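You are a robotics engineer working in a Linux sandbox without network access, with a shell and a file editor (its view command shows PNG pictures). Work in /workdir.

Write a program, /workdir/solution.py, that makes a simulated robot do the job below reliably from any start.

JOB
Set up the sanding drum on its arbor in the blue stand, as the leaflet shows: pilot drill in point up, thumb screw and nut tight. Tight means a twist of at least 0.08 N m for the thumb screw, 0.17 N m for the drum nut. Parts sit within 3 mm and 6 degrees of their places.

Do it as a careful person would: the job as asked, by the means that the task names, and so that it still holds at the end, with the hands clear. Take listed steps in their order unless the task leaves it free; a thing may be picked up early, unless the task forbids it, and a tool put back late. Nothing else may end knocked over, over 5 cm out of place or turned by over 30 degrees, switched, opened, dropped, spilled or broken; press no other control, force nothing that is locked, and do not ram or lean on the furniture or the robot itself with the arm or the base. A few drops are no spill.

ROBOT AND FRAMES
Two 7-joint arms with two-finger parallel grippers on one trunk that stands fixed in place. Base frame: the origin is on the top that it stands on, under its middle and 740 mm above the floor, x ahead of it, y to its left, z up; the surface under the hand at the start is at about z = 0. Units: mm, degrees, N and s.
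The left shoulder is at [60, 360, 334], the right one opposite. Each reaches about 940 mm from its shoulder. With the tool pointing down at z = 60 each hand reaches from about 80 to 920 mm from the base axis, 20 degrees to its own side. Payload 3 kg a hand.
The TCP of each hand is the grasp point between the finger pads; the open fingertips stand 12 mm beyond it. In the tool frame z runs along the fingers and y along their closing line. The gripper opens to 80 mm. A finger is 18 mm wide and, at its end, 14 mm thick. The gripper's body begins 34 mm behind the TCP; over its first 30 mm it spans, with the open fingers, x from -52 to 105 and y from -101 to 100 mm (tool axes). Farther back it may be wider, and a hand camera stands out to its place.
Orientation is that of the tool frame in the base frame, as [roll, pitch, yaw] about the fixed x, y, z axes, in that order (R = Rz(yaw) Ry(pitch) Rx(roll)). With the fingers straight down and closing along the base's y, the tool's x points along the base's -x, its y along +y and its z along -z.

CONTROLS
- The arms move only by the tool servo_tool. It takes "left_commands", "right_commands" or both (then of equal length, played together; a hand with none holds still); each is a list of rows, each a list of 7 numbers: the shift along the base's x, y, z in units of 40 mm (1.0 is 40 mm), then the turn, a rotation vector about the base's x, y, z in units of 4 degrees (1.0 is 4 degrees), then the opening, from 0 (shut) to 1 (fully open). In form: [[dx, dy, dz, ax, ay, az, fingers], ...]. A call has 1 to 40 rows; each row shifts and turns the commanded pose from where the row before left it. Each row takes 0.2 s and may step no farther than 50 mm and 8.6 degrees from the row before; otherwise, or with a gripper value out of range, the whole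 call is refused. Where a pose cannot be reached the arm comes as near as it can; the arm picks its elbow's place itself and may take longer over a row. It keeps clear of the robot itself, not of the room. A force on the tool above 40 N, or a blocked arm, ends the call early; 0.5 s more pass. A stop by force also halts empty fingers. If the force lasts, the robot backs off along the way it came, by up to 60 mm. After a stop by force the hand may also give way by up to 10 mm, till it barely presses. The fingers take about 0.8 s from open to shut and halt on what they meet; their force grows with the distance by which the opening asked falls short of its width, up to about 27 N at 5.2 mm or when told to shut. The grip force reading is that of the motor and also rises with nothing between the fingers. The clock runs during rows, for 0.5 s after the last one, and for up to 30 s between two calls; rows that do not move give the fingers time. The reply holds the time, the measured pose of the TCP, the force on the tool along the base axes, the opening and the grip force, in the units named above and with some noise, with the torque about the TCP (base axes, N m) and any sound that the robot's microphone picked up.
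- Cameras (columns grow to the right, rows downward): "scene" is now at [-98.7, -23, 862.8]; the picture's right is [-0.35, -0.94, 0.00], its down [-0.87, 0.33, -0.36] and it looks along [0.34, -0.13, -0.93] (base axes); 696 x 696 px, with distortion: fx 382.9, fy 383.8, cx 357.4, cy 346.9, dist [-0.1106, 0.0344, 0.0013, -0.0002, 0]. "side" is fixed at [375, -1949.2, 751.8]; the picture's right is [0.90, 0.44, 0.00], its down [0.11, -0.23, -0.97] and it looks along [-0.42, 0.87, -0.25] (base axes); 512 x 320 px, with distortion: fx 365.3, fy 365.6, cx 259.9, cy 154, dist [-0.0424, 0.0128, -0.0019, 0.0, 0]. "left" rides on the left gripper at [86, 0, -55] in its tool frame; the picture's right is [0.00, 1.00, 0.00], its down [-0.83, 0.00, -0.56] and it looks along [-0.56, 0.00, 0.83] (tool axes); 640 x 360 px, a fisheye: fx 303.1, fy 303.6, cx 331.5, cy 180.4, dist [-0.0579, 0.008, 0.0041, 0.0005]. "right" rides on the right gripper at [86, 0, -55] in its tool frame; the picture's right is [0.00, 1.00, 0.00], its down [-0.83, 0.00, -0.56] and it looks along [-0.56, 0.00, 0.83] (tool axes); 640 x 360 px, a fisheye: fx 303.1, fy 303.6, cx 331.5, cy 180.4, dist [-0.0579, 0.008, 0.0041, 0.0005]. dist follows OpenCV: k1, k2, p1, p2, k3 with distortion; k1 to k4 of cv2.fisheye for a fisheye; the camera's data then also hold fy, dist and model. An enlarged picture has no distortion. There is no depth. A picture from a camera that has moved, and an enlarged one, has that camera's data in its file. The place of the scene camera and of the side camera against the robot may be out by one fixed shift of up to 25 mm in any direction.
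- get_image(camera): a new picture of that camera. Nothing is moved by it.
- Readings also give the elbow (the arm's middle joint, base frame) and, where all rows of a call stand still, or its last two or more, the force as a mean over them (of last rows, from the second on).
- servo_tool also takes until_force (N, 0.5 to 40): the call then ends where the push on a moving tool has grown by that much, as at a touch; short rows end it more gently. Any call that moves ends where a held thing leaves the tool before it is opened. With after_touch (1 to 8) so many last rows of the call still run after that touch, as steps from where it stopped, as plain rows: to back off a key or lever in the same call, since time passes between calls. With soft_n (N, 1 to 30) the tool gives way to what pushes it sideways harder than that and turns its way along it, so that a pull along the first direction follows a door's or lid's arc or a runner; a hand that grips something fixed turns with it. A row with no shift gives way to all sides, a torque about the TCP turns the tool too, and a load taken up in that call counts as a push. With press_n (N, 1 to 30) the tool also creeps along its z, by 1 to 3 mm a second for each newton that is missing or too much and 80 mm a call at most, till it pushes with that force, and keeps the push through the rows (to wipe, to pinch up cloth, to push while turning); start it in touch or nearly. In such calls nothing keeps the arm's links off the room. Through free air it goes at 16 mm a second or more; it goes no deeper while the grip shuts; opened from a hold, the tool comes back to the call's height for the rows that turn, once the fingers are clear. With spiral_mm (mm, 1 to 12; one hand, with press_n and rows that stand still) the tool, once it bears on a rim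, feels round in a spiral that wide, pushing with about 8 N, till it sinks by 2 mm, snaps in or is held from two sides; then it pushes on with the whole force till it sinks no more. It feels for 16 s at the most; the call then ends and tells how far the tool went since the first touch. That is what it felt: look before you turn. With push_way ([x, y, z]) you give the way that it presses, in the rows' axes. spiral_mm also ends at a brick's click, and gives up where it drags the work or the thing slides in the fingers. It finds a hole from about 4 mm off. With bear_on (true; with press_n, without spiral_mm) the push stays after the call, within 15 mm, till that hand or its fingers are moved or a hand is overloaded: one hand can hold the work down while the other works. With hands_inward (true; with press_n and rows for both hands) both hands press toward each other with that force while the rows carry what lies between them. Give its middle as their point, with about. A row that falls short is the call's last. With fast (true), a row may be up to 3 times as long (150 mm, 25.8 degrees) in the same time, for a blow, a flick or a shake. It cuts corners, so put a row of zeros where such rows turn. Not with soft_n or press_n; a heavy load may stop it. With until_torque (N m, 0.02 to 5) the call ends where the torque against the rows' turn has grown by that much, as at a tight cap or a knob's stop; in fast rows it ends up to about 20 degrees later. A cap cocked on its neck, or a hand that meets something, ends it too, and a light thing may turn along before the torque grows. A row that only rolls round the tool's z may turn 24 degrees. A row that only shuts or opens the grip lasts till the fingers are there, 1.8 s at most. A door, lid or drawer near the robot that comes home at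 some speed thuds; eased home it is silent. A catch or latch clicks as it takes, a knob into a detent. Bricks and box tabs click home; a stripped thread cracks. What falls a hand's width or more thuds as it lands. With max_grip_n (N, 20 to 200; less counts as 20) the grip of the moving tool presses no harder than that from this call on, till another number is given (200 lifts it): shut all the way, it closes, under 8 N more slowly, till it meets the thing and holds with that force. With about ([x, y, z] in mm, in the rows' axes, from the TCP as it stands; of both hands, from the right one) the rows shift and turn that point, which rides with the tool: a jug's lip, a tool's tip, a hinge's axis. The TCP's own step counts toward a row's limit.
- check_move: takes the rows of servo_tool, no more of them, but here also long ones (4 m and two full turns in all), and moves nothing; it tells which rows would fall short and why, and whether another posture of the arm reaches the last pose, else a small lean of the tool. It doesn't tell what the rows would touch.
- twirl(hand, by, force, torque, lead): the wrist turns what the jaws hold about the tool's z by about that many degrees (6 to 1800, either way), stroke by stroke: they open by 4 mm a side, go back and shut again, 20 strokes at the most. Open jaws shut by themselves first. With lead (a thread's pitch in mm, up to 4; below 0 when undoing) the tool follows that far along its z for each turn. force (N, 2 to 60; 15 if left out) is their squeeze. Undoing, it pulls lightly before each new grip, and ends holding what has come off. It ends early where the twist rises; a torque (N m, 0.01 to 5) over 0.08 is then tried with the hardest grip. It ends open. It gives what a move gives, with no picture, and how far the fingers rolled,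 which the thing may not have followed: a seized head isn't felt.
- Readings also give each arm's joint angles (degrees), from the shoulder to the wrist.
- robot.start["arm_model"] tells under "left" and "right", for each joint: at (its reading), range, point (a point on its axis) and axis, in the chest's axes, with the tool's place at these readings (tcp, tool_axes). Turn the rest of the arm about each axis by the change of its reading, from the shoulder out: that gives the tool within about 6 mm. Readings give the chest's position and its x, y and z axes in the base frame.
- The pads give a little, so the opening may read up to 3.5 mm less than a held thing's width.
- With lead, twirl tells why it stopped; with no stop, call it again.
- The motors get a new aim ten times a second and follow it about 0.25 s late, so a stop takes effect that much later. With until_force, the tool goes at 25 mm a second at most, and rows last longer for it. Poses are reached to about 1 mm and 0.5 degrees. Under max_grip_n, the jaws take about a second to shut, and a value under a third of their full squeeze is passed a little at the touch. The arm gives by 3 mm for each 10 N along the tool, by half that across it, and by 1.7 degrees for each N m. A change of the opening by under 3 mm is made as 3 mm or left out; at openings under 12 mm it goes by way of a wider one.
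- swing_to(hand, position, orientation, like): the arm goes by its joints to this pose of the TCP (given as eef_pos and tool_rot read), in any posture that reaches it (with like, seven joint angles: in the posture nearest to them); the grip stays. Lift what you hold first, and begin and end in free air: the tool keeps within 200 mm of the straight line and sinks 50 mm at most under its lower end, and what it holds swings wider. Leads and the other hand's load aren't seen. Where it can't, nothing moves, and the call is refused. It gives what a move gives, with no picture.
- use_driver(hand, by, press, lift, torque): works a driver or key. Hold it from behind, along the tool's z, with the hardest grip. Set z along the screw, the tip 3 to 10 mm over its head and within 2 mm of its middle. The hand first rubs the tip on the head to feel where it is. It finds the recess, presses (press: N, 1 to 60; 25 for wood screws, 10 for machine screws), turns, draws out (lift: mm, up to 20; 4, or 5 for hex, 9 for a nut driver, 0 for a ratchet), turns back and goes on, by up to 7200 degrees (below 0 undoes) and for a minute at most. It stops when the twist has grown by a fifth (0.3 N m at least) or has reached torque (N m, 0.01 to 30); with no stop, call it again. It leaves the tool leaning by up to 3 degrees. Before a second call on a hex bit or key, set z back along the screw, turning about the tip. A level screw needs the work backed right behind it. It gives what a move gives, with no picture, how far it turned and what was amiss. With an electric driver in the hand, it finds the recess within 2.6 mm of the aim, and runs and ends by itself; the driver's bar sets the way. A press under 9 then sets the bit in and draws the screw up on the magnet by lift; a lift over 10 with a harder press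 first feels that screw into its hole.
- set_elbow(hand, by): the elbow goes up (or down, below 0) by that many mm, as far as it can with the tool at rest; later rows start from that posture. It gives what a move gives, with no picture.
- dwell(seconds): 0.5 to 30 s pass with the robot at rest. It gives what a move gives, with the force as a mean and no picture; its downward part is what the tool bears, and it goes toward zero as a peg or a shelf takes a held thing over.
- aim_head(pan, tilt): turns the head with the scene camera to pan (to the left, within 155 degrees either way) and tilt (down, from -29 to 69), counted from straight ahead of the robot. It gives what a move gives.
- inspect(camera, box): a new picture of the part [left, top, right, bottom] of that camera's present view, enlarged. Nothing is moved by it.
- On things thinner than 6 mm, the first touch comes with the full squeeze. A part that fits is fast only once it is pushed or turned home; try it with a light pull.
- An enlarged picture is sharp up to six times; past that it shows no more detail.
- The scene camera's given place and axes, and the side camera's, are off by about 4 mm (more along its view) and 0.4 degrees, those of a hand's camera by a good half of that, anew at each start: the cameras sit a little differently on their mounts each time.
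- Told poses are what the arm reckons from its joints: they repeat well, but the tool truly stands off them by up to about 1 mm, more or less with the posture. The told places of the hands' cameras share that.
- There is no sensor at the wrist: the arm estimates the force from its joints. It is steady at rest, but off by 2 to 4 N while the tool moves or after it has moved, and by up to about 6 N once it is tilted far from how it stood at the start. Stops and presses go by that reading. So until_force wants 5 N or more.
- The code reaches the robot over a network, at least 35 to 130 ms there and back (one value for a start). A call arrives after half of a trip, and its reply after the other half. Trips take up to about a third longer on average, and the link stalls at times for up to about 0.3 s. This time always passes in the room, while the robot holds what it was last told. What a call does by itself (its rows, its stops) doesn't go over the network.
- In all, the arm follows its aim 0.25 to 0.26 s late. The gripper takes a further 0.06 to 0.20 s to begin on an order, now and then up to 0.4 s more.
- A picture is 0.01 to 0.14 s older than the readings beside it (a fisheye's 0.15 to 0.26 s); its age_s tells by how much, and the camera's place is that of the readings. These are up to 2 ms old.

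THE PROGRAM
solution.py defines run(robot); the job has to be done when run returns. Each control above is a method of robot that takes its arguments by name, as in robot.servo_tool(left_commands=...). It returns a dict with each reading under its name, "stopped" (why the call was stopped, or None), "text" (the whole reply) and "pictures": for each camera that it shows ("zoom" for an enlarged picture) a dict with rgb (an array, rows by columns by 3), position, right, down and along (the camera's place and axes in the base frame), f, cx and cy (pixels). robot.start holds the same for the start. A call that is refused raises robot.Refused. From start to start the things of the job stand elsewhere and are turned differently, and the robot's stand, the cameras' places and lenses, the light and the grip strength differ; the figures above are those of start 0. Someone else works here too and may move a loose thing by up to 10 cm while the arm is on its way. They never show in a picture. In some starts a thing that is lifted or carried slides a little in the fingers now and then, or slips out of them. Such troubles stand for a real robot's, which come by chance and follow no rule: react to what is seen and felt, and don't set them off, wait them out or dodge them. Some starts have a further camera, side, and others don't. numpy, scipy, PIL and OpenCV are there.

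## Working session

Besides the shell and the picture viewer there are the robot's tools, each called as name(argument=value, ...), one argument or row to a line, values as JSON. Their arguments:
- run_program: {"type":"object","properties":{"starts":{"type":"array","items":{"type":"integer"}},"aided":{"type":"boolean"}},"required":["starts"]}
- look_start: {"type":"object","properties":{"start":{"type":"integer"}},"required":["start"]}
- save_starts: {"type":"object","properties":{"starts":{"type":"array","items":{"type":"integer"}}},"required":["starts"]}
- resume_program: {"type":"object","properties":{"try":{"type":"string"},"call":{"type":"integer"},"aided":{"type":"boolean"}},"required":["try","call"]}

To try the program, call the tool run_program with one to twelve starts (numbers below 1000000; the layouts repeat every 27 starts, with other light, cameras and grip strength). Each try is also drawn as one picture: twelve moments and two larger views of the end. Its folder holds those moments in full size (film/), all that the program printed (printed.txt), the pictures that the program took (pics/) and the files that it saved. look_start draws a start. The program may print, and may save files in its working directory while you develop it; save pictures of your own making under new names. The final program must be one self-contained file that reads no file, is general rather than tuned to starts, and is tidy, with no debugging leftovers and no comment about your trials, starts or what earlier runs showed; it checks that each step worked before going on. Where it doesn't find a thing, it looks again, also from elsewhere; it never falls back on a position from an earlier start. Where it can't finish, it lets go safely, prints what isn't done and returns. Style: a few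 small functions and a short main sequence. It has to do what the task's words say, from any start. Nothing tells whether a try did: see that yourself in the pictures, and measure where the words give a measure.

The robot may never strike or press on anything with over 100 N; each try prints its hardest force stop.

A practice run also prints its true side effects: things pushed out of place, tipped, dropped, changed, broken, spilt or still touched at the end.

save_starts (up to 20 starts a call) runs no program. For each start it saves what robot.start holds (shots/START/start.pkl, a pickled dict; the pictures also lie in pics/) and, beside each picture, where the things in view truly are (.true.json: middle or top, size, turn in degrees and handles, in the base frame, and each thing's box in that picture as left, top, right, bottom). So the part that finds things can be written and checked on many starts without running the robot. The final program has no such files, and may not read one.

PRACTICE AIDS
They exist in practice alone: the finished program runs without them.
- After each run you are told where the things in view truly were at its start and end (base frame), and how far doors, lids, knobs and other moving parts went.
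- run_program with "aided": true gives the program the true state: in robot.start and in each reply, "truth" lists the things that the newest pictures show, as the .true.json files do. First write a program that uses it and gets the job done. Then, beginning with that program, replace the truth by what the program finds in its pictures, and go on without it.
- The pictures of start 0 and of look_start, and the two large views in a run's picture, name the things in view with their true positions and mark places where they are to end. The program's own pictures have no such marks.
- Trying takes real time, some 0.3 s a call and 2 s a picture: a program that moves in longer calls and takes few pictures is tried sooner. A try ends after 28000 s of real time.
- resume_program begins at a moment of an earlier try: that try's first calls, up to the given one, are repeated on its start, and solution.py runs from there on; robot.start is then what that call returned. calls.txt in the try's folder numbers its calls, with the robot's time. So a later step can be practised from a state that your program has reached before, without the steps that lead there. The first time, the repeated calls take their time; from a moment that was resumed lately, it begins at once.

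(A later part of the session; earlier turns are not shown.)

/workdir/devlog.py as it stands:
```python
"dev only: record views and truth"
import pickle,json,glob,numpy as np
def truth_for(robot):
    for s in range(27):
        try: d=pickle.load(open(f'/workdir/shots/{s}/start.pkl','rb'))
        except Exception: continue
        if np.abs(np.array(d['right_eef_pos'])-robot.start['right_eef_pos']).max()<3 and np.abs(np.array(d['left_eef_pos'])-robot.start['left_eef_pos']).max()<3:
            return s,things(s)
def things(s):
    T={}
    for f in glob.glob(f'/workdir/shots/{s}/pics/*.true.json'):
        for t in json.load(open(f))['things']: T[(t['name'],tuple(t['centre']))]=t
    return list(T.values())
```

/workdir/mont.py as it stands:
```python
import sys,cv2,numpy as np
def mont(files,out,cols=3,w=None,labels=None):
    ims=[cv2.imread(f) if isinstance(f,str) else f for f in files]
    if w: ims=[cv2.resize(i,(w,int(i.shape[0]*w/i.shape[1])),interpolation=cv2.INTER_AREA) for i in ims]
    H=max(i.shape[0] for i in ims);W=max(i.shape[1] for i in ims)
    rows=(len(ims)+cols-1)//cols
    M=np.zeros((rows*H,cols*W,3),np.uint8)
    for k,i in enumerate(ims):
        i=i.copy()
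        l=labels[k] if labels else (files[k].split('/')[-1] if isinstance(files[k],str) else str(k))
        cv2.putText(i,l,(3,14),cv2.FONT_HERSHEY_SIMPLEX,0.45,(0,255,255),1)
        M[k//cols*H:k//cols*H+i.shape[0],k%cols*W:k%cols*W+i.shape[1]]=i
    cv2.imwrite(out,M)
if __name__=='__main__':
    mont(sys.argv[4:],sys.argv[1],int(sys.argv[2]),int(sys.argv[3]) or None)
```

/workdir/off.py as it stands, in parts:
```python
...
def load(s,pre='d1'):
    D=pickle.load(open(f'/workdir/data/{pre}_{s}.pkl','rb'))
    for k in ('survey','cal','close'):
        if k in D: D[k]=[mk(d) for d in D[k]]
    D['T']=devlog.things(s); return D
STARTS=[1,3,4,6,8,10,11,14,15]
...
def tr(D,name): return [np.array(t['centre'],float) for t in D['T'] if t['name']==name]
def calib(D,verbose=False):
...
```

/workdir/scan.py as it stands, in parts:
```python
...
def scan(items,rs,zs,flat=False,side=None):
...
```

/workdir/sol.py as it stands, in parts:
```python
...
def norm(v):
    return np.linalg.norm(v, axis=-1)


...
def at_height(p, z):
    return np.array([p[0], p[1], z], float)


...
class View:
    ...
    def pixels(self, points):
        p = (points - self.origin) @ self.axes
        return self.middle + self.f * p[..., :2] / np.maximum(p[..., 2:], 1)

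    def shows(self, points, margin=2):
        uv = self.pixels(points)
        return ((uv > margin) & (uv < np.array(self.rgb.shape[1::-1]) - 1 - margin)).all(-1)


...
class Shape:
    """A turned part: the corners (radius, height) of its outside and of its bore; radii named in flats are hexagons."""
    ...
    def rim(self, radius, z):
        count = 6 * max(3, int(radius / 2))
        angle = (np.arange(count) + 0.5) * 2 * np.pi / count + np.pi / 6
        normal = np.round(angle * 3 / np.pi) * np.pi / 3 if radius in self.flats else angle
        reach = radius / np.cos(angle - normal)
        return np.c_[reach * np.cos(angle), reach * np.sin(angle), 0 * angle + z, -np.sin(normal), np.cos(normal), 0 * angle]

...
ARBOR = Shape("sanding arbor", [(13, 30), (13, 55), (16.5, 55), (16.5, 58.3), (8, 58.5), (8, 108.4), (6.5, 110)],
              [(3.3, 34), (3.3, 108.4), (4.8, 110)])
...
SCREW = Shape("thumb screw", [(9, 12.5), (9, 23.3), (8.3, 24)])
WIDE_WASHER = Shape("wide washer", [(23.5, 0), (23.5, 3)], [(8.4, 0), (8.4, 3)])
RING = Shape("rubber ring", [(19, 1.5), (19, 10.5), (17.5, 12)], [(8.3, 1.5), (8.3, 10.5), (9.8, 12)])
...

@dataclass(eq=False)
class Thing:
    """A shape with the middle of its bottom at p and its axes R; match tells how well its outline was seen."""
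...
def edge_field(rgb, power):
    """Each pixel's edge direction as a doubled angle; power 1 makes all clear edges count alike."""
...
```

```bash
cd /workdir; python3 - <<'EOF'
s=open('src/b_shapes.py').read()
a=s.index('WIDE_WASHER = Shape'); b=s.index('@dataclass(eq=False)\nclass Thing')
s=s[:a]+'''WIDE_WASHER = Shape("wide washer", [(23.4, 0.6), (23.4, 2.4), (22.8, 3)], [(8.3, 0.6), (8.3, 2.4), (8.9, 3)])
RING = Shape("rubber ring", [(18.8, 1.5), (18.8, 10.5), (17.3, 12)], [(8.25, 1.5), (8.25, 10.5), (9.75, 12)])
SLEEVE = Shape("sanding sleeve", [(21.5, 0), (21.5, 36)], [(19.3, 0), (19.3, 36)])
BRASS_WASHER = Shape("brass washer", [(17, 0.6), (17, 2.4), (16.4, 3)], [(8.3, 0.6), (8.3, 2.4), (8.9, 3)])
NUT = Shape("drum nut", [(11.9, 0), (11.9, 11)], [(8.15, 0), (8.15, 11)], flats=(11.9,))


'''+s[b:]
open('src/b_shapes.py','w').write(s)
EOF
cat > src/c_survey.py <<'EOF'
# ---------------------------------------------------------------- finding things on the bench

BENCH = np.stack(np.meshgrid(np.arange(-40.0, 720), np.arange(-800.0, 380), indexing="ij"), -1)


def colours(rgb):
    """Log brightness, redness and yellowness."""
    r, g, b = np.moveaxis(np.log(rgb.astype(np.float32) + 4), -1, 0)
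    return np.stack([(r + g + b) / 3, r - g, g - b], -1)


def mosaic(views, z, picture):
    """The mean over the views of picture(rgb), each laid onto the level plane at height z at 1 mm a cell."""
    total, count = 0, np.zeros((*BENCH.shape[:2], 1), np.float32)
    plane = np.dstack([BENCH, np.full(BENCH.shape[:2], z)])
    for view in views:
        rows, columns = np.nonzero(view.shows(plane[::20, ::20]))
        if len(rows):
            part = np.s_[max(20 * rows.min() - 20, 0):20 * rows.max() + 20, max(20 * columns.min() - 20, 0):20 * columns.max() + 20]
            uv = view.pixels(plane[part]).astype(np.float32)
            seen = view.shows(plane[part])[..., None]
            layer = picture(cv2.remap(view.rgb, uv, None, cv2.INTER_LINEAR, borderMode=cv2.BORDER_REPLICATE))
            total = total + np.zeros((*BENCH.shape[:2], layer.shape[2]), np.float32) if np.isscalar(total) else total
            total[part] += layer * seen
            count[part] += seen
    return total / np.maximum(count, 1)
EOF
cat > /tmp/t7.py <<'EOF'
import sys; sys.path.insert(0,'/workdir')
from off import *
ims=[]; F={}
for s in STARTS:
    D=load(s); V=D['survey']
    t0=time.time(); m=mosaic(V,0,lambda x:x.astype(np.float32)); 
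    ims.append(np.ascontiguousarray(m[::-1,::-1,::-1].astype(np.uint8)))
    c=colours(m); ref=np.median(c[160:440,400:900].reshape(-1,3),0); print(s,ref,round(time.time()-t0,2))
    for sh in (BRASS_WASHER,WIDE_WASHER,RING,NUT,SLEEVE,SCREW,ARBOR,STAND):
        for t in D['T']+[dict(name='stand',centre=tr(D,'pilot drill')[0]+[50,-195,0],foot_top_z=[0,85],tilt=0)]:
            if t['name']!=sh.name: continue
            r,z={ARBOR:(13,58),SCREW:(5,24),STAND:(12,85),NUT:(10,11)}.get(sh,((sh.radius+sh.bore[0,0])/2 if len(sh.bore) else 0,sh.height))
            P=sh.rim(r,z)[:,:3]+at_height(t['centre'],t['foot_top_z'][0] if not t['tilt'] else t['centre'][2]-1.5)
            for v in V:
                if v.shows(P).all():
                    uv=v.pixels(P).round().astype(int); F.setdefault(sh.name,[]).append(np.median(colours(v.rgb[uv[:,1],uv[:,0]]),0)-ref)
for k,f in F.items(): print(k,len(f),'min',np.min(f,0),'p10',np.percentile(f,10,0),'med',np.median(f,0),'p90',np.percentile(f,90,0),'max',np.max(f,0))
mont(ims,'/workdir/v/a.png',3,640,[str(s) for s in STARTS])
EOF
python3 /tmp/t7.py
```

```text
1 [4.92 0.12 0.17] 0.25
3 [4.85 0.08 0.13] 0.21
4 [4.92 0.07 0.1 ] 0.22
6 [4.82 0.12 0.13] 0.21
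8 [4.98 0.08 0.12] 0.22
10 [4.9  0.09 0.16] 0.24
11 [4.84 0.11 0.15] 0.22
14 [4.9  0.1  0.17] 0.24
15 [4.91 0.14 0.19] 0.21
brass washer 24 min [-0.26 -0.14 -0.06] p10 [-0.14 -0.08 -0.04] med [0.15 0.04 0.34] p90 [0.6  0.1  0.47] max [0.62 0.12 0.51]
wide washer 20 min [-0.2  -0.14 -0.15] p10 [-0.01 -0.11 -0.14] med [ 0.48 -0.09 -0.13] p90 [ 0.71 -0.08 -0.1 ] max [ 0.73 -0.06 -0.09]
rubber ring 59 min [-0.62 -0.12 -0.19] p10 [-0.58 -0.11 -0.19] med [-0.5  -0.1  -0.17] p90 [-0.4  -0.09 -0.15] max [-0.34 -0.05 -0.12]
drum nut 19 min [-0.41 -0.12 -0.16] p10 [-0.23 -0.09 -0.13] med [ 0.27 -0.08 -0.11] p90 [ 0.58 -0.03 -0.06] max [ 0.62 -0.03 -0.03]
sanding sleeve 15 min [-0.69  0.03 -0.05] p10 [-0.63  0.04 -0.03] med [-0.37  0.23 -0.01] p90 [-0.26  0.3  -0.  ] max [-0.22  0.33 -0.  ]
thumb screw 18 min [ 0.04 -0.14 -0.11] p10 [ 0.09 -0.09  0.11] med [0.39 0.03 0.39] p90 [0.53 0.09 0.49] max [0.62 0.1  0.5 ]
sanding arbor 19 min [-0.85 -0.11 -0.19] p10 [-0.65 -0.1  -0.19] med [-0.45 -0.1  -0.17] p90 [-0.11 -0.07 -0.12] max [-0.07 -0.03 -0.05]
stand 17 min [-0.13 -0.31 -0.34] p10 [-0.08 -0.3  -0.33] med [-0.01 -0.29 -0.32] p90 [ 0.06 -0.27 -0.31] max [ 0.11 -0.26 -0.3 ]
```

View /workdir/v/a.png

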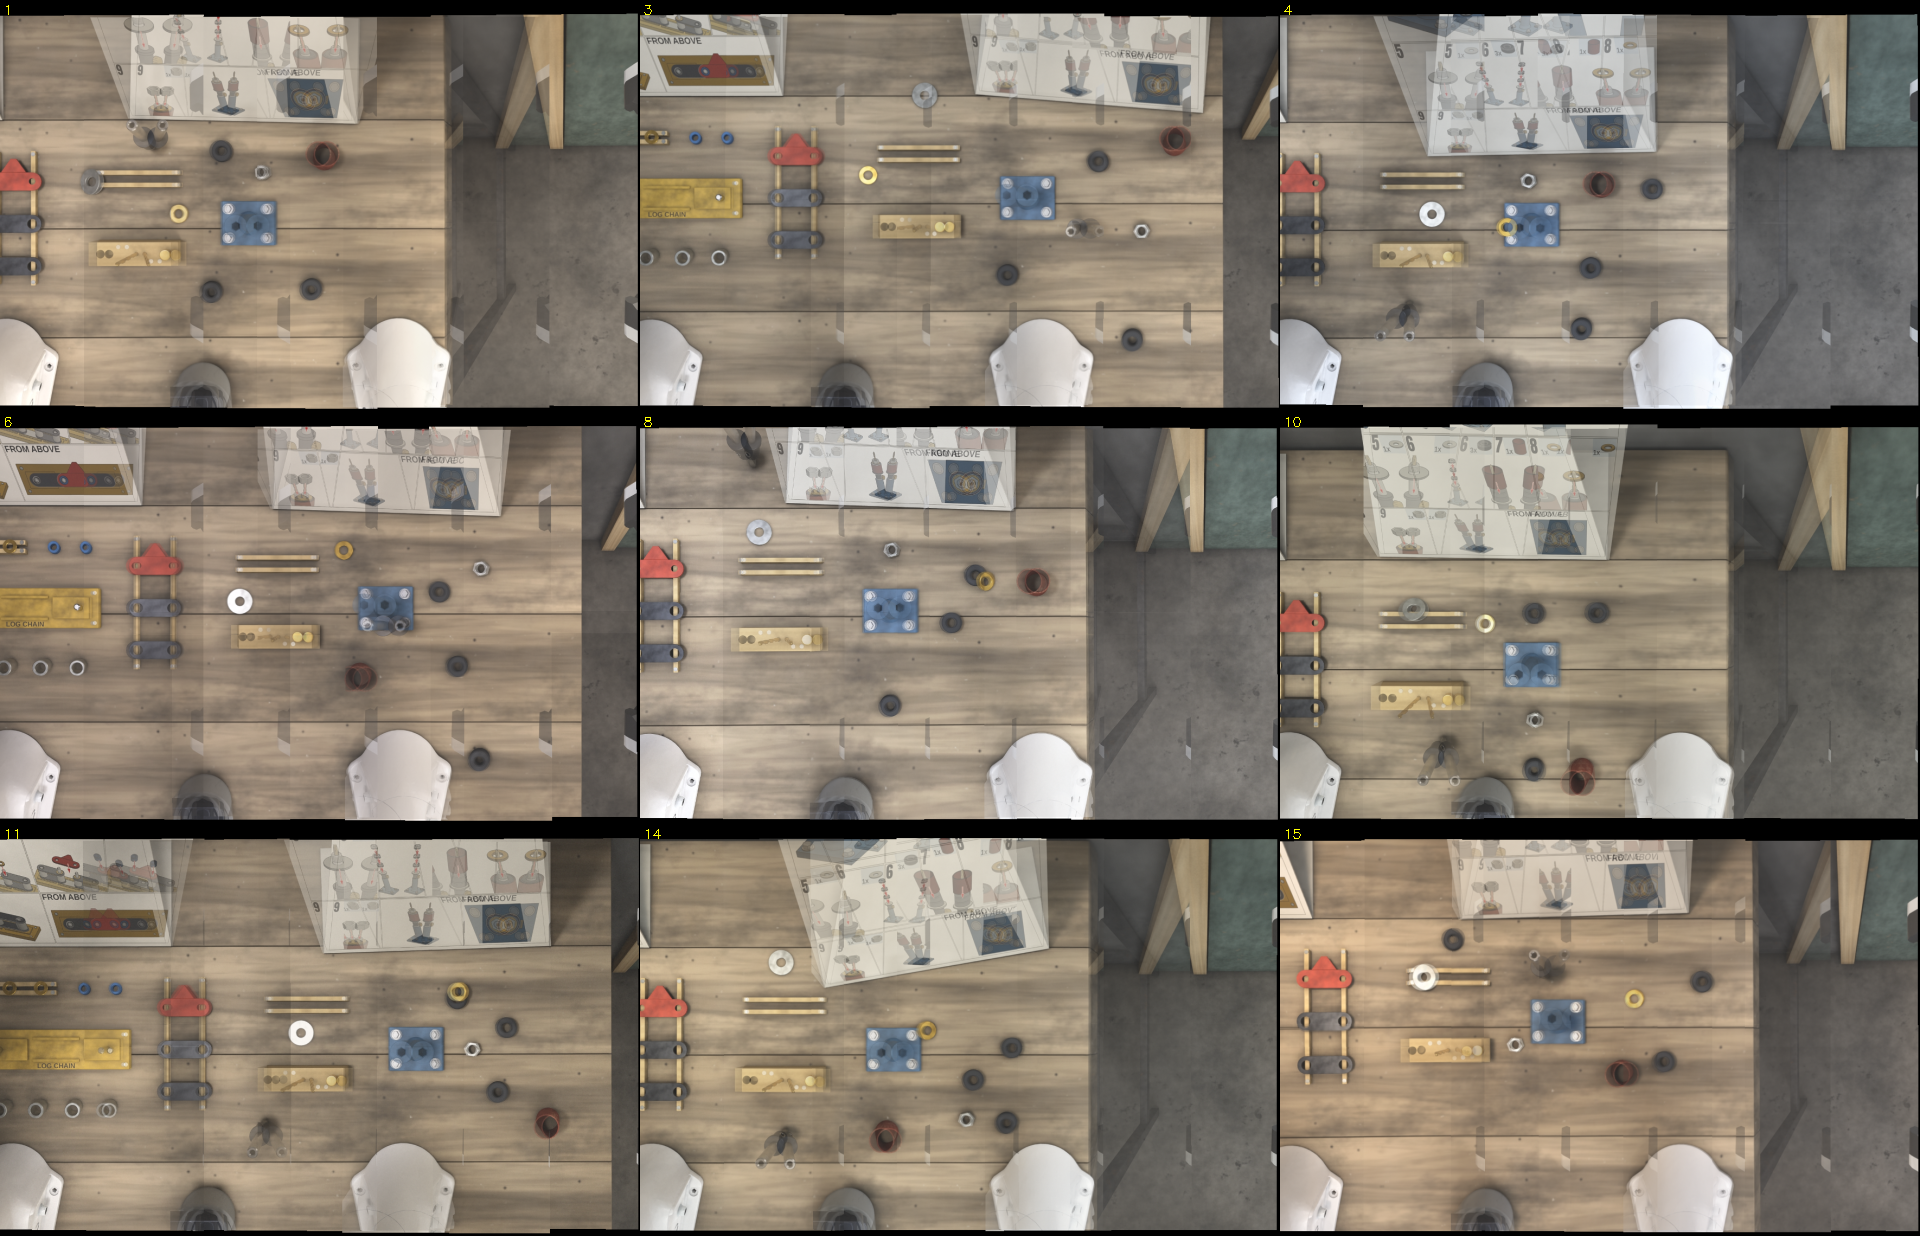

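```bash
cd /workdir; cat > src/c_survey.py <<'EOF'
# ---------------------------------------------------------------- finding things on the bench

BENCH = np.stack(np.meshgrid(np.arange(-60.0, 800), np.arange(-800.0, 400), indexing="ij"), -1)

# For each shape: the circles (radius, height) that show from above, a circle on its face, and that face's least and
# greatest brightness, redness and yellowness against the bench.
STEEL, DARK = ([-0.6, -0.2, -0.25], [1, -0.02, -0.02]), ([-1.2, -0.2, -0.28], [-0.05, -0.02, -0.04])
BRASS = [-0.5, -0.15, 0.1], [1, 0.25, 0.9]
LOOKS = {STAND: ([(16.8, 85), (6, 85)], (12, 85), ([-0.6, -0.6, -0.6], [0.5, -0.17, -0.2])),
         ARBOR: ([(16.5, 58), (7.8, 109), (3.8, 109)], (13, 58), DARK),
         SCREW: ([(8.8, 24)], (5, 24), BRASS),
         WIDE_WASHER: ([(23.2, 3), (8.6, 3)], (16, 3), STEEL),
         RING: ([(18.8, 10), (18.8, 3), (8.3, 10)], (14, 12), DARK),
         SLEEVE: ([(21.5, 36), (19.3, 36)], (20.4, 36), ([-1, 0.05, -0.15], [0.2, 0.7, 0.12])),
         BRASS_WASHER: ([(16.8, 3), (8.6, 3)], (12.7, 3), BRASS),
         NUT: ([(12.4, 10), (8.2, 10)], (10, 11), STEEL)}


def colours(rgb):
    """Log brightness, redness and yellowness."""
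    r, g, b = np.moveaxis(np.log(rgb.astype(np.float32) + 4), -1, 0)
    return np.stack([(r + g + b) / 3, r - g, g - b], -1)


def laid_flat(views, z):
    """For each view: the part of the bench's grid that it covers at height z, its picture there, and where it holds."""
    plane = np.dstack([BENCH, np.full(BENCH.shape[:2], z)])
    for view in views:
        cells = 20 * np.argwhere(view.shows(plane[::20, ::20]))
        if len(cells):
            part = tuple(slice(max(low - 20, 0), high + 20) for low, high in zip(cells.min(0), cells.max(0)))
            uv = view.pixels(plane[part]).astype(np.float32)
            yield part, cv2.remap(view.rgb, uv, None, cv2.INTER_LINEAR, borderMode=cv2.BORDER_REPLICATE), view.shows(plane[part])


def mosaic(views, z, measure, depth):
    total = np.zeros((*BENCH.shape[:2], depth + 1), np.float32)
    for part, rgb, seen in laid_flat(views, z):
        total[part] += np.dstack([measure(rgb), seen]) * seen[..., None]
    return total[..., :-1] / np.maximum(total[..., -1:], 1)


class Survey:
    """Pictures of the bench from above, and the search for things in them."""

    def __init__(self, views, wood=None):
        self.views, self.layers = views, {}
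        self.wood = np.median(mosaic(views, 0, colours, 3)[180:460, 400:900], (0, 1)) if wood is None else wood

    def circles(self, radius, z):
        """How well a level circle at this height fits round each cell."""
        if z not in self.layers:
            self.layers[z] = mosaic(self.views, z, lambda rgb: edge_field(rgb, 1), 2)
        v, u = np.mgrid[-30:31, -30:31]
        band, angle = np.exp(-0.5 * ((np.hypot(u, v) - radius) / 0.8) ** 2), 2 * np.arctan2(v, u)
        return sum(cv2.filter2D(self.layers[z][..., k], -1, band * wave(angle) / band.sum()) for k, wave in enumerate((np.cos, np.sin)))

    def candidates(self, shape, floors, count):
        circles = LOOKS[shape][0]
        scores = np.array([np.mean([self.circles(r, floor + z) for r, z in circles], 0) for floor in floors])
        best = scores.max(0)
        cells = np.argwhere((best == maximum_filter(best, 17)) & (best > 0.08))
        cells = cells[np.argsort(-best[tuple(cells.T)])[:count]]
        return [Thing(shape, at_height(BENCH[i, j], floors[scores[:, i, j].argmax()]), match=best[i, j]) for i, j in cells]

    def off_colour(self, thing, views=None):
        """How far the thing's face is from its shape's colour, in the view where it is nearest."""
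        _, face, (low, high) = LOOKS[thing.shape]
        points, misses = thing.p + thing.shape.rim(*face)[:, :3] @ thing.R.T, [9]
        for view in views or self.views:
            if view.shows(points).all():
                u, v = view.pixels(points).round().astype(int).T
                colour = colours(view.rgb[v, u]) - self.wood
                misses.append(np.percentile(norm((colour - np.clip(colour, low, high)) * [0.3, 1, 1]), 60))
        return min(misses)
EOF
cat > /tmp/t8.py <<'EOF'
import sys; sys.path.insert(0,'/workdir')
from off import *
for s in STARTS:
    D=load(s); calib(D); t0=time.time(); S=Survey(D['survey']); out=[]
    D['T'].append(dict(name='stand',centre=tr(D,'pilot drill')[0]+[50,-195,0]))
    for sh,fl in ((STAND,[0]),(ARBOR,[0,8]),(SCREW,[22]),(WIDE_WASHER,[0,7,13]),(RING,[0]),(SLEEVE,[0]),(BRASS_WASHER,[0,7,13]),(NUT,[0])):
        C=S.candidates(sh,fl,60); P=np.array(tr(D,sh.name))
        C=[(c,norm(P[:,:2]-c.p[:2]).min()<8,S.off_colour(c)) for c in C]
        t=[f'{c.match:.2f}#{i}'+(f'c{o:.2f}' if o>0.005 else '') for i,(c,ok,o) in enumerate(C) if ok]
        f=[c for c,ok,o in C if not ok and o<0.04]
        out.append(f"{sh.name.split()[-1][:4]} {','.join(t)} /{f[0].match if f else 0:.2f}")
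    print(s,' | '.join(out),round(time.time()-t0))
EOF
python3 /tmp/t8.py
```

```text
1 stan 0.71#0 /0.45 | arbo 0.71#0 /0.39 | scre 0.91#0 /0.40 | wash 0.53#4 /0.64 | ring 0.79#0,0.77#1,0.68#3 /0.54 | slee 0.88#0 /0.40 | wash 0.96#0 /0.38 | nut 0.90#0 /0.61 6
3 stan 0.80#0 /0.42 | arbo 0.78#0 /0.39 | scre 0.94#1 /0.58 | wash 0.72#0 /0.68 | ring 0.78#0,0.75#2,0.71#3 /0.55 | slee 0.88#0 /0.42 | wash 0.96#0 /0.42 | nut 0.90#0 /0.86 6
4 stan 0.75#0 /0.43 | arbo 0.68#0 /0.41 | scre 0.92#0 /0.73 | wash 0.97#0 /0.72 | ring 0.85#0,0.79#1,0.76#2 /0.62 | slee 0.91#0 /0.40 | wash 0.77#0 /0.36 | nut 0.91#0 /0.71 6
6 stan 0.75#0 /0.43 | arbo 0.75#0 /0.39 | scre 0.95#0 /0.42 | wash 0.97#0 /0.66 | ring 0.80#0,0.78#1,0.73#3 /0.50 | slee 0.87#0 /0.42 | wash 0.95#0 /0.40 | nut 0.89#0 /0.85 6
8 stan 0.73#0 /0.45 | arbo  /0.35 | scre 0.88#0 /0.43 | wash 0.91#0 /0.62 | ring 0.81#0,0.78#1,0.53#4 /0.57 | slee 0.90#0 /0.38 | wash 0.86#0 /0.33 | nut 0.88#0 /0.59 6
10 stan 0.76#0 /0.50 | arbo 0.70#0 /0.37 | scre 0.92#0 /0.76 | wash 0.64#0 /0.63 | ring 0.82#0,0.79#1,0.68#3 /0.52 | slee 0.88#0 /0.38 | wash 0.95#0c0.14 /0.35 | nut 0.90#0 /0.62 5
11 stan 0.77#0 /0.36 | arbo 0.70#0 /0.36 | scre 0.91#1 /0.53 | wash 0.96#0 /0.62 | ring 0.81#0,0.73#2 /0.43 | slee 0.87#0 /0.37 | wash 0.97#0 /0.35 | nut 0.88#0 /0.79 5
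14 stan 0.73#0 /0.42 | arbo 0.70#0 /0.40 | scre 0.91#0 /0.76 | wash 0.92#0 /0.66 | ring 0.79#1,0.78#2,0.70#3 /0.42 | slee 0.89#0 /0.38 | wash 0.95#0 /0.41 | nut 0.88#0 /0.70 6
15 stan 0.77#0 /0.29 | arbo 0.72#0 /0.39 | scre 0.91#0 /0.77 | wash 0.89#0 /0.71 | ring 0.82#0,0.80#1,0.76#2 /0.48 | slee 0.89#0 /0.45 | wash 0.95#0 /0.32 | nut 0.91#0 /0.76 6
```

```bash
cd /workdir && ls && cat src/a_base.py
```

```text
__pycache__
data
dev.py
devlog.py
kin.py
last.sh
mont.py
off.py
pics
runs
scan.py
shots
show.py
sol.py
solution.py
src
start0
v
"""Set up the sanding drum on its arbor in the blue stand. Lengths in mm, angles in degrees, base frame."""
from dataclasses import dataclass, field

import cv2
import numpy as np
from scipy.ndimage import map_coordinates, maximum_filter
from scipy.spatial.transform import Rotation

X, Y, Z = np.eye(3)
SHOULDER = np.array([60.0, -360.0, 0.0])
FULL_OPENING = 80.0


class Failed(Exception):
    """A step did not work."""


# ---------------------------------------------------------------- geometry

def norm(v):
    return np.linalg.norm(v, axis=-1)


def unit(v):
    return v / norm(v)[..., None]


def wrap(angle, period=360):
    return (angle + period / 2) % period - period / 2


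def turn(axis, angle):
    return Rotation.from_rotvec(np.asarray(axis) * angle, degrees=True).as_matrix()


def rotvec(matrix):
    return Rotation.from_matrix(matrix).as_rotvec(degrees=True)


def down(yaw, lean=0):
    """Fingers down, camera behind them as seen along yaw; lean swings the fingers toward the camera's side."""
    return turn(Z, yaw) @ np.diag([-1.0, 1, -1]) @ turn(Y, lean)


def bearing(v):
    return np.degrees(np.arctan2(v[1], v[0]))


def at_height(p, z):
    return np.array([p[0], p[1], z], float)


# ---------------------------------------------------------------- the working hand and its camera

class View:
    """An enlarged picture with its pinhole camera."""

    def __init__(self, picture, tool):
        self.tool, self.f, self.middle = tool, picture["f"], np.array([picture["cx"], picture["cy"]])
        self.told_origin = np.array(picture["position"], float)
        self.told_axes = Rotation.from_matrix(np.array([picture[k] for k in ("right", "down", "along")]).T).as_matrix()
        self.rgb, self.fields = np.asarray(picture["rgb"], np.uint8), {}
        self.correct(np.zeros(6))

    def correct(self, mount):
        """mount: the shift and the turn of the camera on its mount, in the tool's axes."""
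        self.origin = self.told_origin + self.tool @ mount[:3]
        self.axes = turn(self.tool @ mount[3:], 1) @ self.told_axes

    def edges(self, blur, power):
        if power not in self.fields:
            self.fields[power] = edge_field(self.rgb, power)
        return cv2.GaussianBlur(self.fields[power], (0, 0), max(blur, 0.3))

    def pixels(self, points):
        p = (points - self.origin) @ self.axes
        return self.middle + self.f * p[..., :2] / np.maximum(p[..., 2:], 1)

    def shows(self, points, margin=2):
        uv = self.pixels(points)
        return ((uv > margin) & (uv < np.array(self.rgb.shape[1::-1]) - 1 - margin)).all(-1)


class Hand:
    """The right hand; p, R, width and force are its latest readings."""

    def __init__(self, robot):
        self.robot, self.opening, self.mount = robot, FULL_OPENING, np.zeros(6)
        self.note(robot.dwell(seconds=0.5))
        self.lens = robot.get_image(camera="right")["pictures"]["right"]
        self.eye = (np.array(self.lens["position"]) - self.p) @ self.R
        self.eye_axes = self.R.T @ np.array([self.lens[k] for k in ("right", "down", "along")]).T

    def note(self, reply):
        if "right_eef_pos" in reply:
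            self.p = np.array(reply["right_eef_pos"], float)
            self.R = Rotation.from_euler("xyz", reply["right_tool_rot"], degrees=True).as_matrix()
            self.q = reply['right_joint angles']
            self.width, self.force = reply["right_grip_width"], np.array(reply["right_wrist_force"])
        return reply

    def rows(self, poses, start=None):
        p, R = start or (self.p, self.R)
        rows = []
        for p1, R1 in poses:
            rows.append([*((p1 - p) / 40), *(rotvec(R1 @ R.T) / 4), self.opening / FULL_OPENING])
            p, R = p1, R1
        return [[float(x) for x in row] for row in rows]

    def play(self, poses, rest=2, **options):
        """Runs through the poses and stands for so many rows; tells why it was stopped, if it was."""
        rows = self.rows(poses) + self.rows([(self.p, self.R)]) * rest
        for first in range(0, len(rows), 40):
            stopped = self.note(self.robot.servo_tool(right_commands=rows[first:first + 40], **options))["stopped"]
            if stopped:
                return stopped

    def move(self, p, R=None, step=40, **options):
        return self.play(line((self.p, self.R), (p, self.R if R is None else R), step), **options)

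    def swing(self, p, R, side="right", like=None):
        _, azimuth, roll = posture(p, R)
        like = like or [float(azimuth), -20, 0, 140, 0, 70, float(roll)]
        angles = Rotation.from_matrix(R).as_euler("xyz", degrees=True)
        self.note(self.robot.swing_to(hand=side, position=[float(x) for x in p], orientation=angles.tolist(), like=like))

    def enlarge(self, box):
        picture = self.robot.inspect(camera="right", box=[int(x) for x in box])["pictures"]["zoom"]
        view = View(picture, self.R)
        view.correct(self.mount)
        return view

    def look(self, point, radius):
        """An enlarged picture of what lies within the radius of the point."""
        p = ((point - self.p) @ self.R - self.eye) @ self.eye_axes
        lens = self.lens
        matrix = np.array([[lens["f"], 0, lens["cx"]], [0, lens["fy"], lens["cy"]], [0, 0, 1]])
        middle = cv2.fisheye.distortPoints((p[:2] / p[2]).reshape(1, 1, 2), matrix, np.array(lens["dist"], float))[0, 0]
        size = np.array(lens["rgb"].shape[1::-1])
        half = np.clip(lens["f"] * radius / norm(p), 40, size[1] / 2 - 1)
        middle = np.clip(middle, half, size - half)
        return self.enlarge([*(middle - half), *(middle + half)])


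def line(start, end, step=40):
    """Poses along the straight way from one pose to another."""
    (p0, R0), (p1, R1) = start, end
    w = rotvec(R1 @ R0.T)
    n = int(max(norm(p1 - p0) / step, norm(w) / 8)) + 1
    return [(p0 + (p1 - p0) * k / n, turn(w, k / n) @ R0) for k in range(1, n + 1)]


def posture(p, R):
    """For a pose of the tool: roughly how far the wrist is from the shoulder, and the angles of the first and last joint."""
    flange = p - 207 * R[:, 2]
    back = unit((at_height(SHOULDER, 600) - flange) @ R * [1, 1, 0])
    wrist = flange + 88 * R @ back - at_height(SHOULDER, 334)
    return norm(wrist), bearing(wrist), wrap(45 - bearing(back)) - 45


def in_reach(p, R):
    stretch, _, roll = posture(p, R)
    return 235 < stretch < 700 and -190 < roll < 100
```

```bash
cd /workdir && cat src/b_shapes.py
```

```text
# ---------------------------------------------------------------- shapes, and fitting them to pictures

class Shape:
    """A turned part: the corners (radius, height) of its outside and of its bore; radii named in flats are hexagons."""

    def __init__(self, name, outside, bore=(), flats=()):
        self.name, self.outside, self.bore, self.flats = name, np.array(outside, float), np.reshape(bore, (-1, 2)), flats
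        self.radius, self.height = self.outside.max(0)

    def rim(self, radius, z):
        count = 6 * max(3, int(radius / 2))
        angle = (np.arange(count) + 0.5) * 2 * np.pi / count + np.pi / 6
        normal = np.round(angle * 3 / np.pi) * np.pi / 3 if radius in self.flats else angle
        reach = radius / np.cos(angle - normal)
        return np.c_[reach * np.cos(angle), reach * np.sin(angle), 0 * angle + z, -np.sin(normal), np.cos(normal), 0 * angle]

    def contains(self, points):
        r, z = norm(points[..., :2]), points[..., 2]
        across = r * np.cos(wrap(np.arctan2(points[..., 1], points[..., 0]), np.pi / 3))
        inside = (z > self.outside[0, 1]) & (z < self.height)
        for corners, sign in ((self.outside, 1), (self.bore, -1)):
            if len(corners):
                wall = np.interp(z, corners[:, 1], corners[:, 0], left=-1)
                inside &= sign * (wall - (across if corners[-1, 0] in self.flats else r)) > 0.03
        return inside

    def outline(self, eye):
        """Points and directions of the edges that an eye sees, all in the shape's own frame."""
        edges = [self.rim(*corner) for corner in (*self.outside, *self.bore)]
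        for (radius, bottom), (next_radius, top) in zip(self.outside, self.outside[1:]):
            if radius == next_radius and radius not in self.flats and norm(eye[:2]) > 2 * radius:
                for side in (-1, 1):
                    angle = np.arctan2(eye[1], eye[0]) + side * np.arccos(radius / norm(eye[:2]))
                    heights = np.arange(bottom + 1, top, 2 * norm(eye) / norm(eye[:2]))
                    edges += [[[radius * np.cos(angle), radius * np.sin(angle), z, 0, 0, 1]] for z in heights]
        edges = np.concatenate(edges)
        rays = edges[:, None, :3] + unit(eye - edges[:, None, :3]) * np.geomspace(0.4, 90, 26)[:, None]
        seen = ~self.contains(rays).any(1)
        return edges[seen, :3], edges[seen, 3:]


STAND = Shape("stand", [(16.8, 14), (16.8, 84.6), (16.4, 85)], [(5.7, 50), (5.7, 83.8), (6.9, 85)], flats=(5.7, 6.9))
ARBOR = Shape("sanding arbor", [(13, 30), (13, 55), (16.5, 55), (16.5, 58.3), (8, 58.5), (8, 108.4), (6.5, 110)],
              [(3.3, 34), (3.3, 108.4), (4.8, 110)])
DRILL = Shape("pilot drill", [(3, 30), (3, 108)])
SCREW = Shape("thumb screw", [(9, 12.5), (9, 23.3), (8.3, 24)])
WIDE_WASHER = Shape("wide washer", [(23.4, 0.6), (23.4, 2.4), (22.8, 3)], [(8.3, 0.6), (8.3, 2.4), (8.9, 3)])
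RING = Shape("rubber ring", [(18.8, 1.5), (18.8, 10.5), (17.3, 12)], [(8.25, 1.5), (8.25, 10.5), (9.75, 12)])
SLEEVE = Shape("sanding sleeve", [(21.5, 0), (21.5, 36)], [(19.3, 0), (19.3, 36)])
BRASS_WASHER = Shape("brass washer", [(17, 0.6), (17, 2.4), (16.4, 3)], [(8.3, 0.6), (8.3, 2.4), (8.9, 3)])
NUT = Shape("drum nut", [(11.9, 0), (11.9, 11)], [(8.15, 0), (8.15, 11)], flats=(11.9,))


@dataclass(eq=False)
class Thing:
    """A shape with the middle of its bottom at p and its axes R; match tells how well its outline was seen."""
    shape: Shape
    p: np.ndarray
    R: np.ndarray = field(default_factory=lambda: np.eye(3))
    match: float = 0.0

    def at(self, height):
        return self.p + height * self.R[:, 2]

    @property
    def tilt(self):
        return np.degrees(np.arccos(np.clip(self.R[2, 2], -1, 1)))


def edge_field(rgb, power):
    """Each pixel's edge direction as a doubled angle; power 1 makes all clear edges count alike."""
    lab = cv2.GaussianBlur(cv2.cvtColor(rgb.astype(np.float32) / 255, cv2.COLOR_RGB2Lab), (0, 0), 1.1) * np.float32([1, 1.5, 1.5])
    gx, gy = cv2.Sobel(lab, -1, 1, 0) / 8, cv2.Sobel(lab, -1, 0, 1) / 8
    energy = (gx * gx + gy * gy).sum(-1)
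    floor = np.float32(max(6 * np.median(energy), 0.15))
    return np.dstack([(gx * gx - gy * gy).sum(-1), 2 * (gx * gy).sum(-1)]) / ((energy + floor) ** np.float32(power))[..., None]


def agreement(thing, view, blur, power):
    """A function that rates shifts and turns of a thing by how well its outline then lies on the view's edges."""
    top = thing.at(thing.shape.height)
    edges = view.edges(blur * view.f / max((top - view.origin) @ view.axes[:, 2], 30), power)
    points, along = thing.shape.outline((view.origin - thing.p) @ thing.R)
    points, along = (points - thing.shape.height * Z) @ thing.R.T, along @ thing.R.T
    seen = view.shows(top + points)
    pairs = np.concatenate([points[seen], points[seen] + 0.1 * along[seen]])

    def rate(changes):
        if not seen.any():
            return np.zeros(len(changes))
        turns = Rotation.from_rotvec(changes[:, 3:], degrees=True).as_matrix()
        uv, ahead = np.split(view.pixels(top + changes[:, None, :3] + pairs @ turns.transpose(0, 2, 1)), 2, 1)
        du, dv = np.moveaxis(ahead - uv, -1, 0)
        cos, sin = np.moveaxis(cv2.remap(edges, uv.astype(np.float32), None, cv2.INTER_LINEAR), -1, 0)
        return ((cos * (dv * dv - du * du) - 2 * sin * du * dv) / (du * du + dv * dv + 1e-12)).sum(1)
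    return rate, seen.sum()


def fit(thing, views, spread, blurs=(1.2, 0.5, 0.2)):
    """The pose nearby at which the outline agrees best with the views; spread gives the doubt in x, y, z and their turns."""
    random = np.random.default_rng(0)
    cov, height = np.diag(np.square(spread)).astype(float), thing.shape.height
    for stage, blur in enumerate(blurs):
        rates = [agreement(thing, view, blur, 0.75 if stage else 1)[0] for view in views]
        mean = np.zeros(6)
        for count in (200 if stage else 600, 200, 200, 200):
            changes = random.multivariate_normal(mean, cov, count)
            best = changes[np.argsort(-sum(rate(changes) for rate in rates))[:20]]
            mean, cov = best.mean(0), 1.3 * np.cov(best.T) + 0.08 * cov
        R = turn(mean[3:], 1) @ thing.R
        thing = Thing(thing.shape, thing.at(height) + mean[:3] - height * R[:, 2], R)
        cov = 4 * cov + 0.002 * np.diag(np.square(spread))
    thing.match = match(thing, views)
    return thing


def match(thing, views, blur=0.2):
    rated = [agreement(thing, view, blur, 1) for view in views]
    return sum(rate(np.zeros((1, 6)))[0] for rate, _ in rated) / max(sum(count for _, count in rated), 20)


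def camera_mount(views, stands):
    """The camera's error on its mount and the stand's place that explain where each view shows the stand."""
    rows = [np.diag([0.3, 0.3, 0.3, 3, 3, 3, 0, 0, 0])]
    values = [np.zeros(9)]
    for view, stand in zip(views, stands):
        top = stand.at(STAND.height)
        sight = unit(top - view.origin)
        weight = (np.eye(3) - 0.99 * np.outer(sight, sight)) / 0.15
        swing = np.radians(np.cross(view.tool.T, top - view.origin).T)
        rows.append(weight @ np.c_[-view.tool, -swing, np.diag([1, 1, 0])])
        values.append(weight @ (top - STAND.height * Z))
    solution = np.linalg.lstsq(np.concatenate(rows), np.concatenate(values), rcond=None)[0]
    return solution[:6], solution[6:]
```

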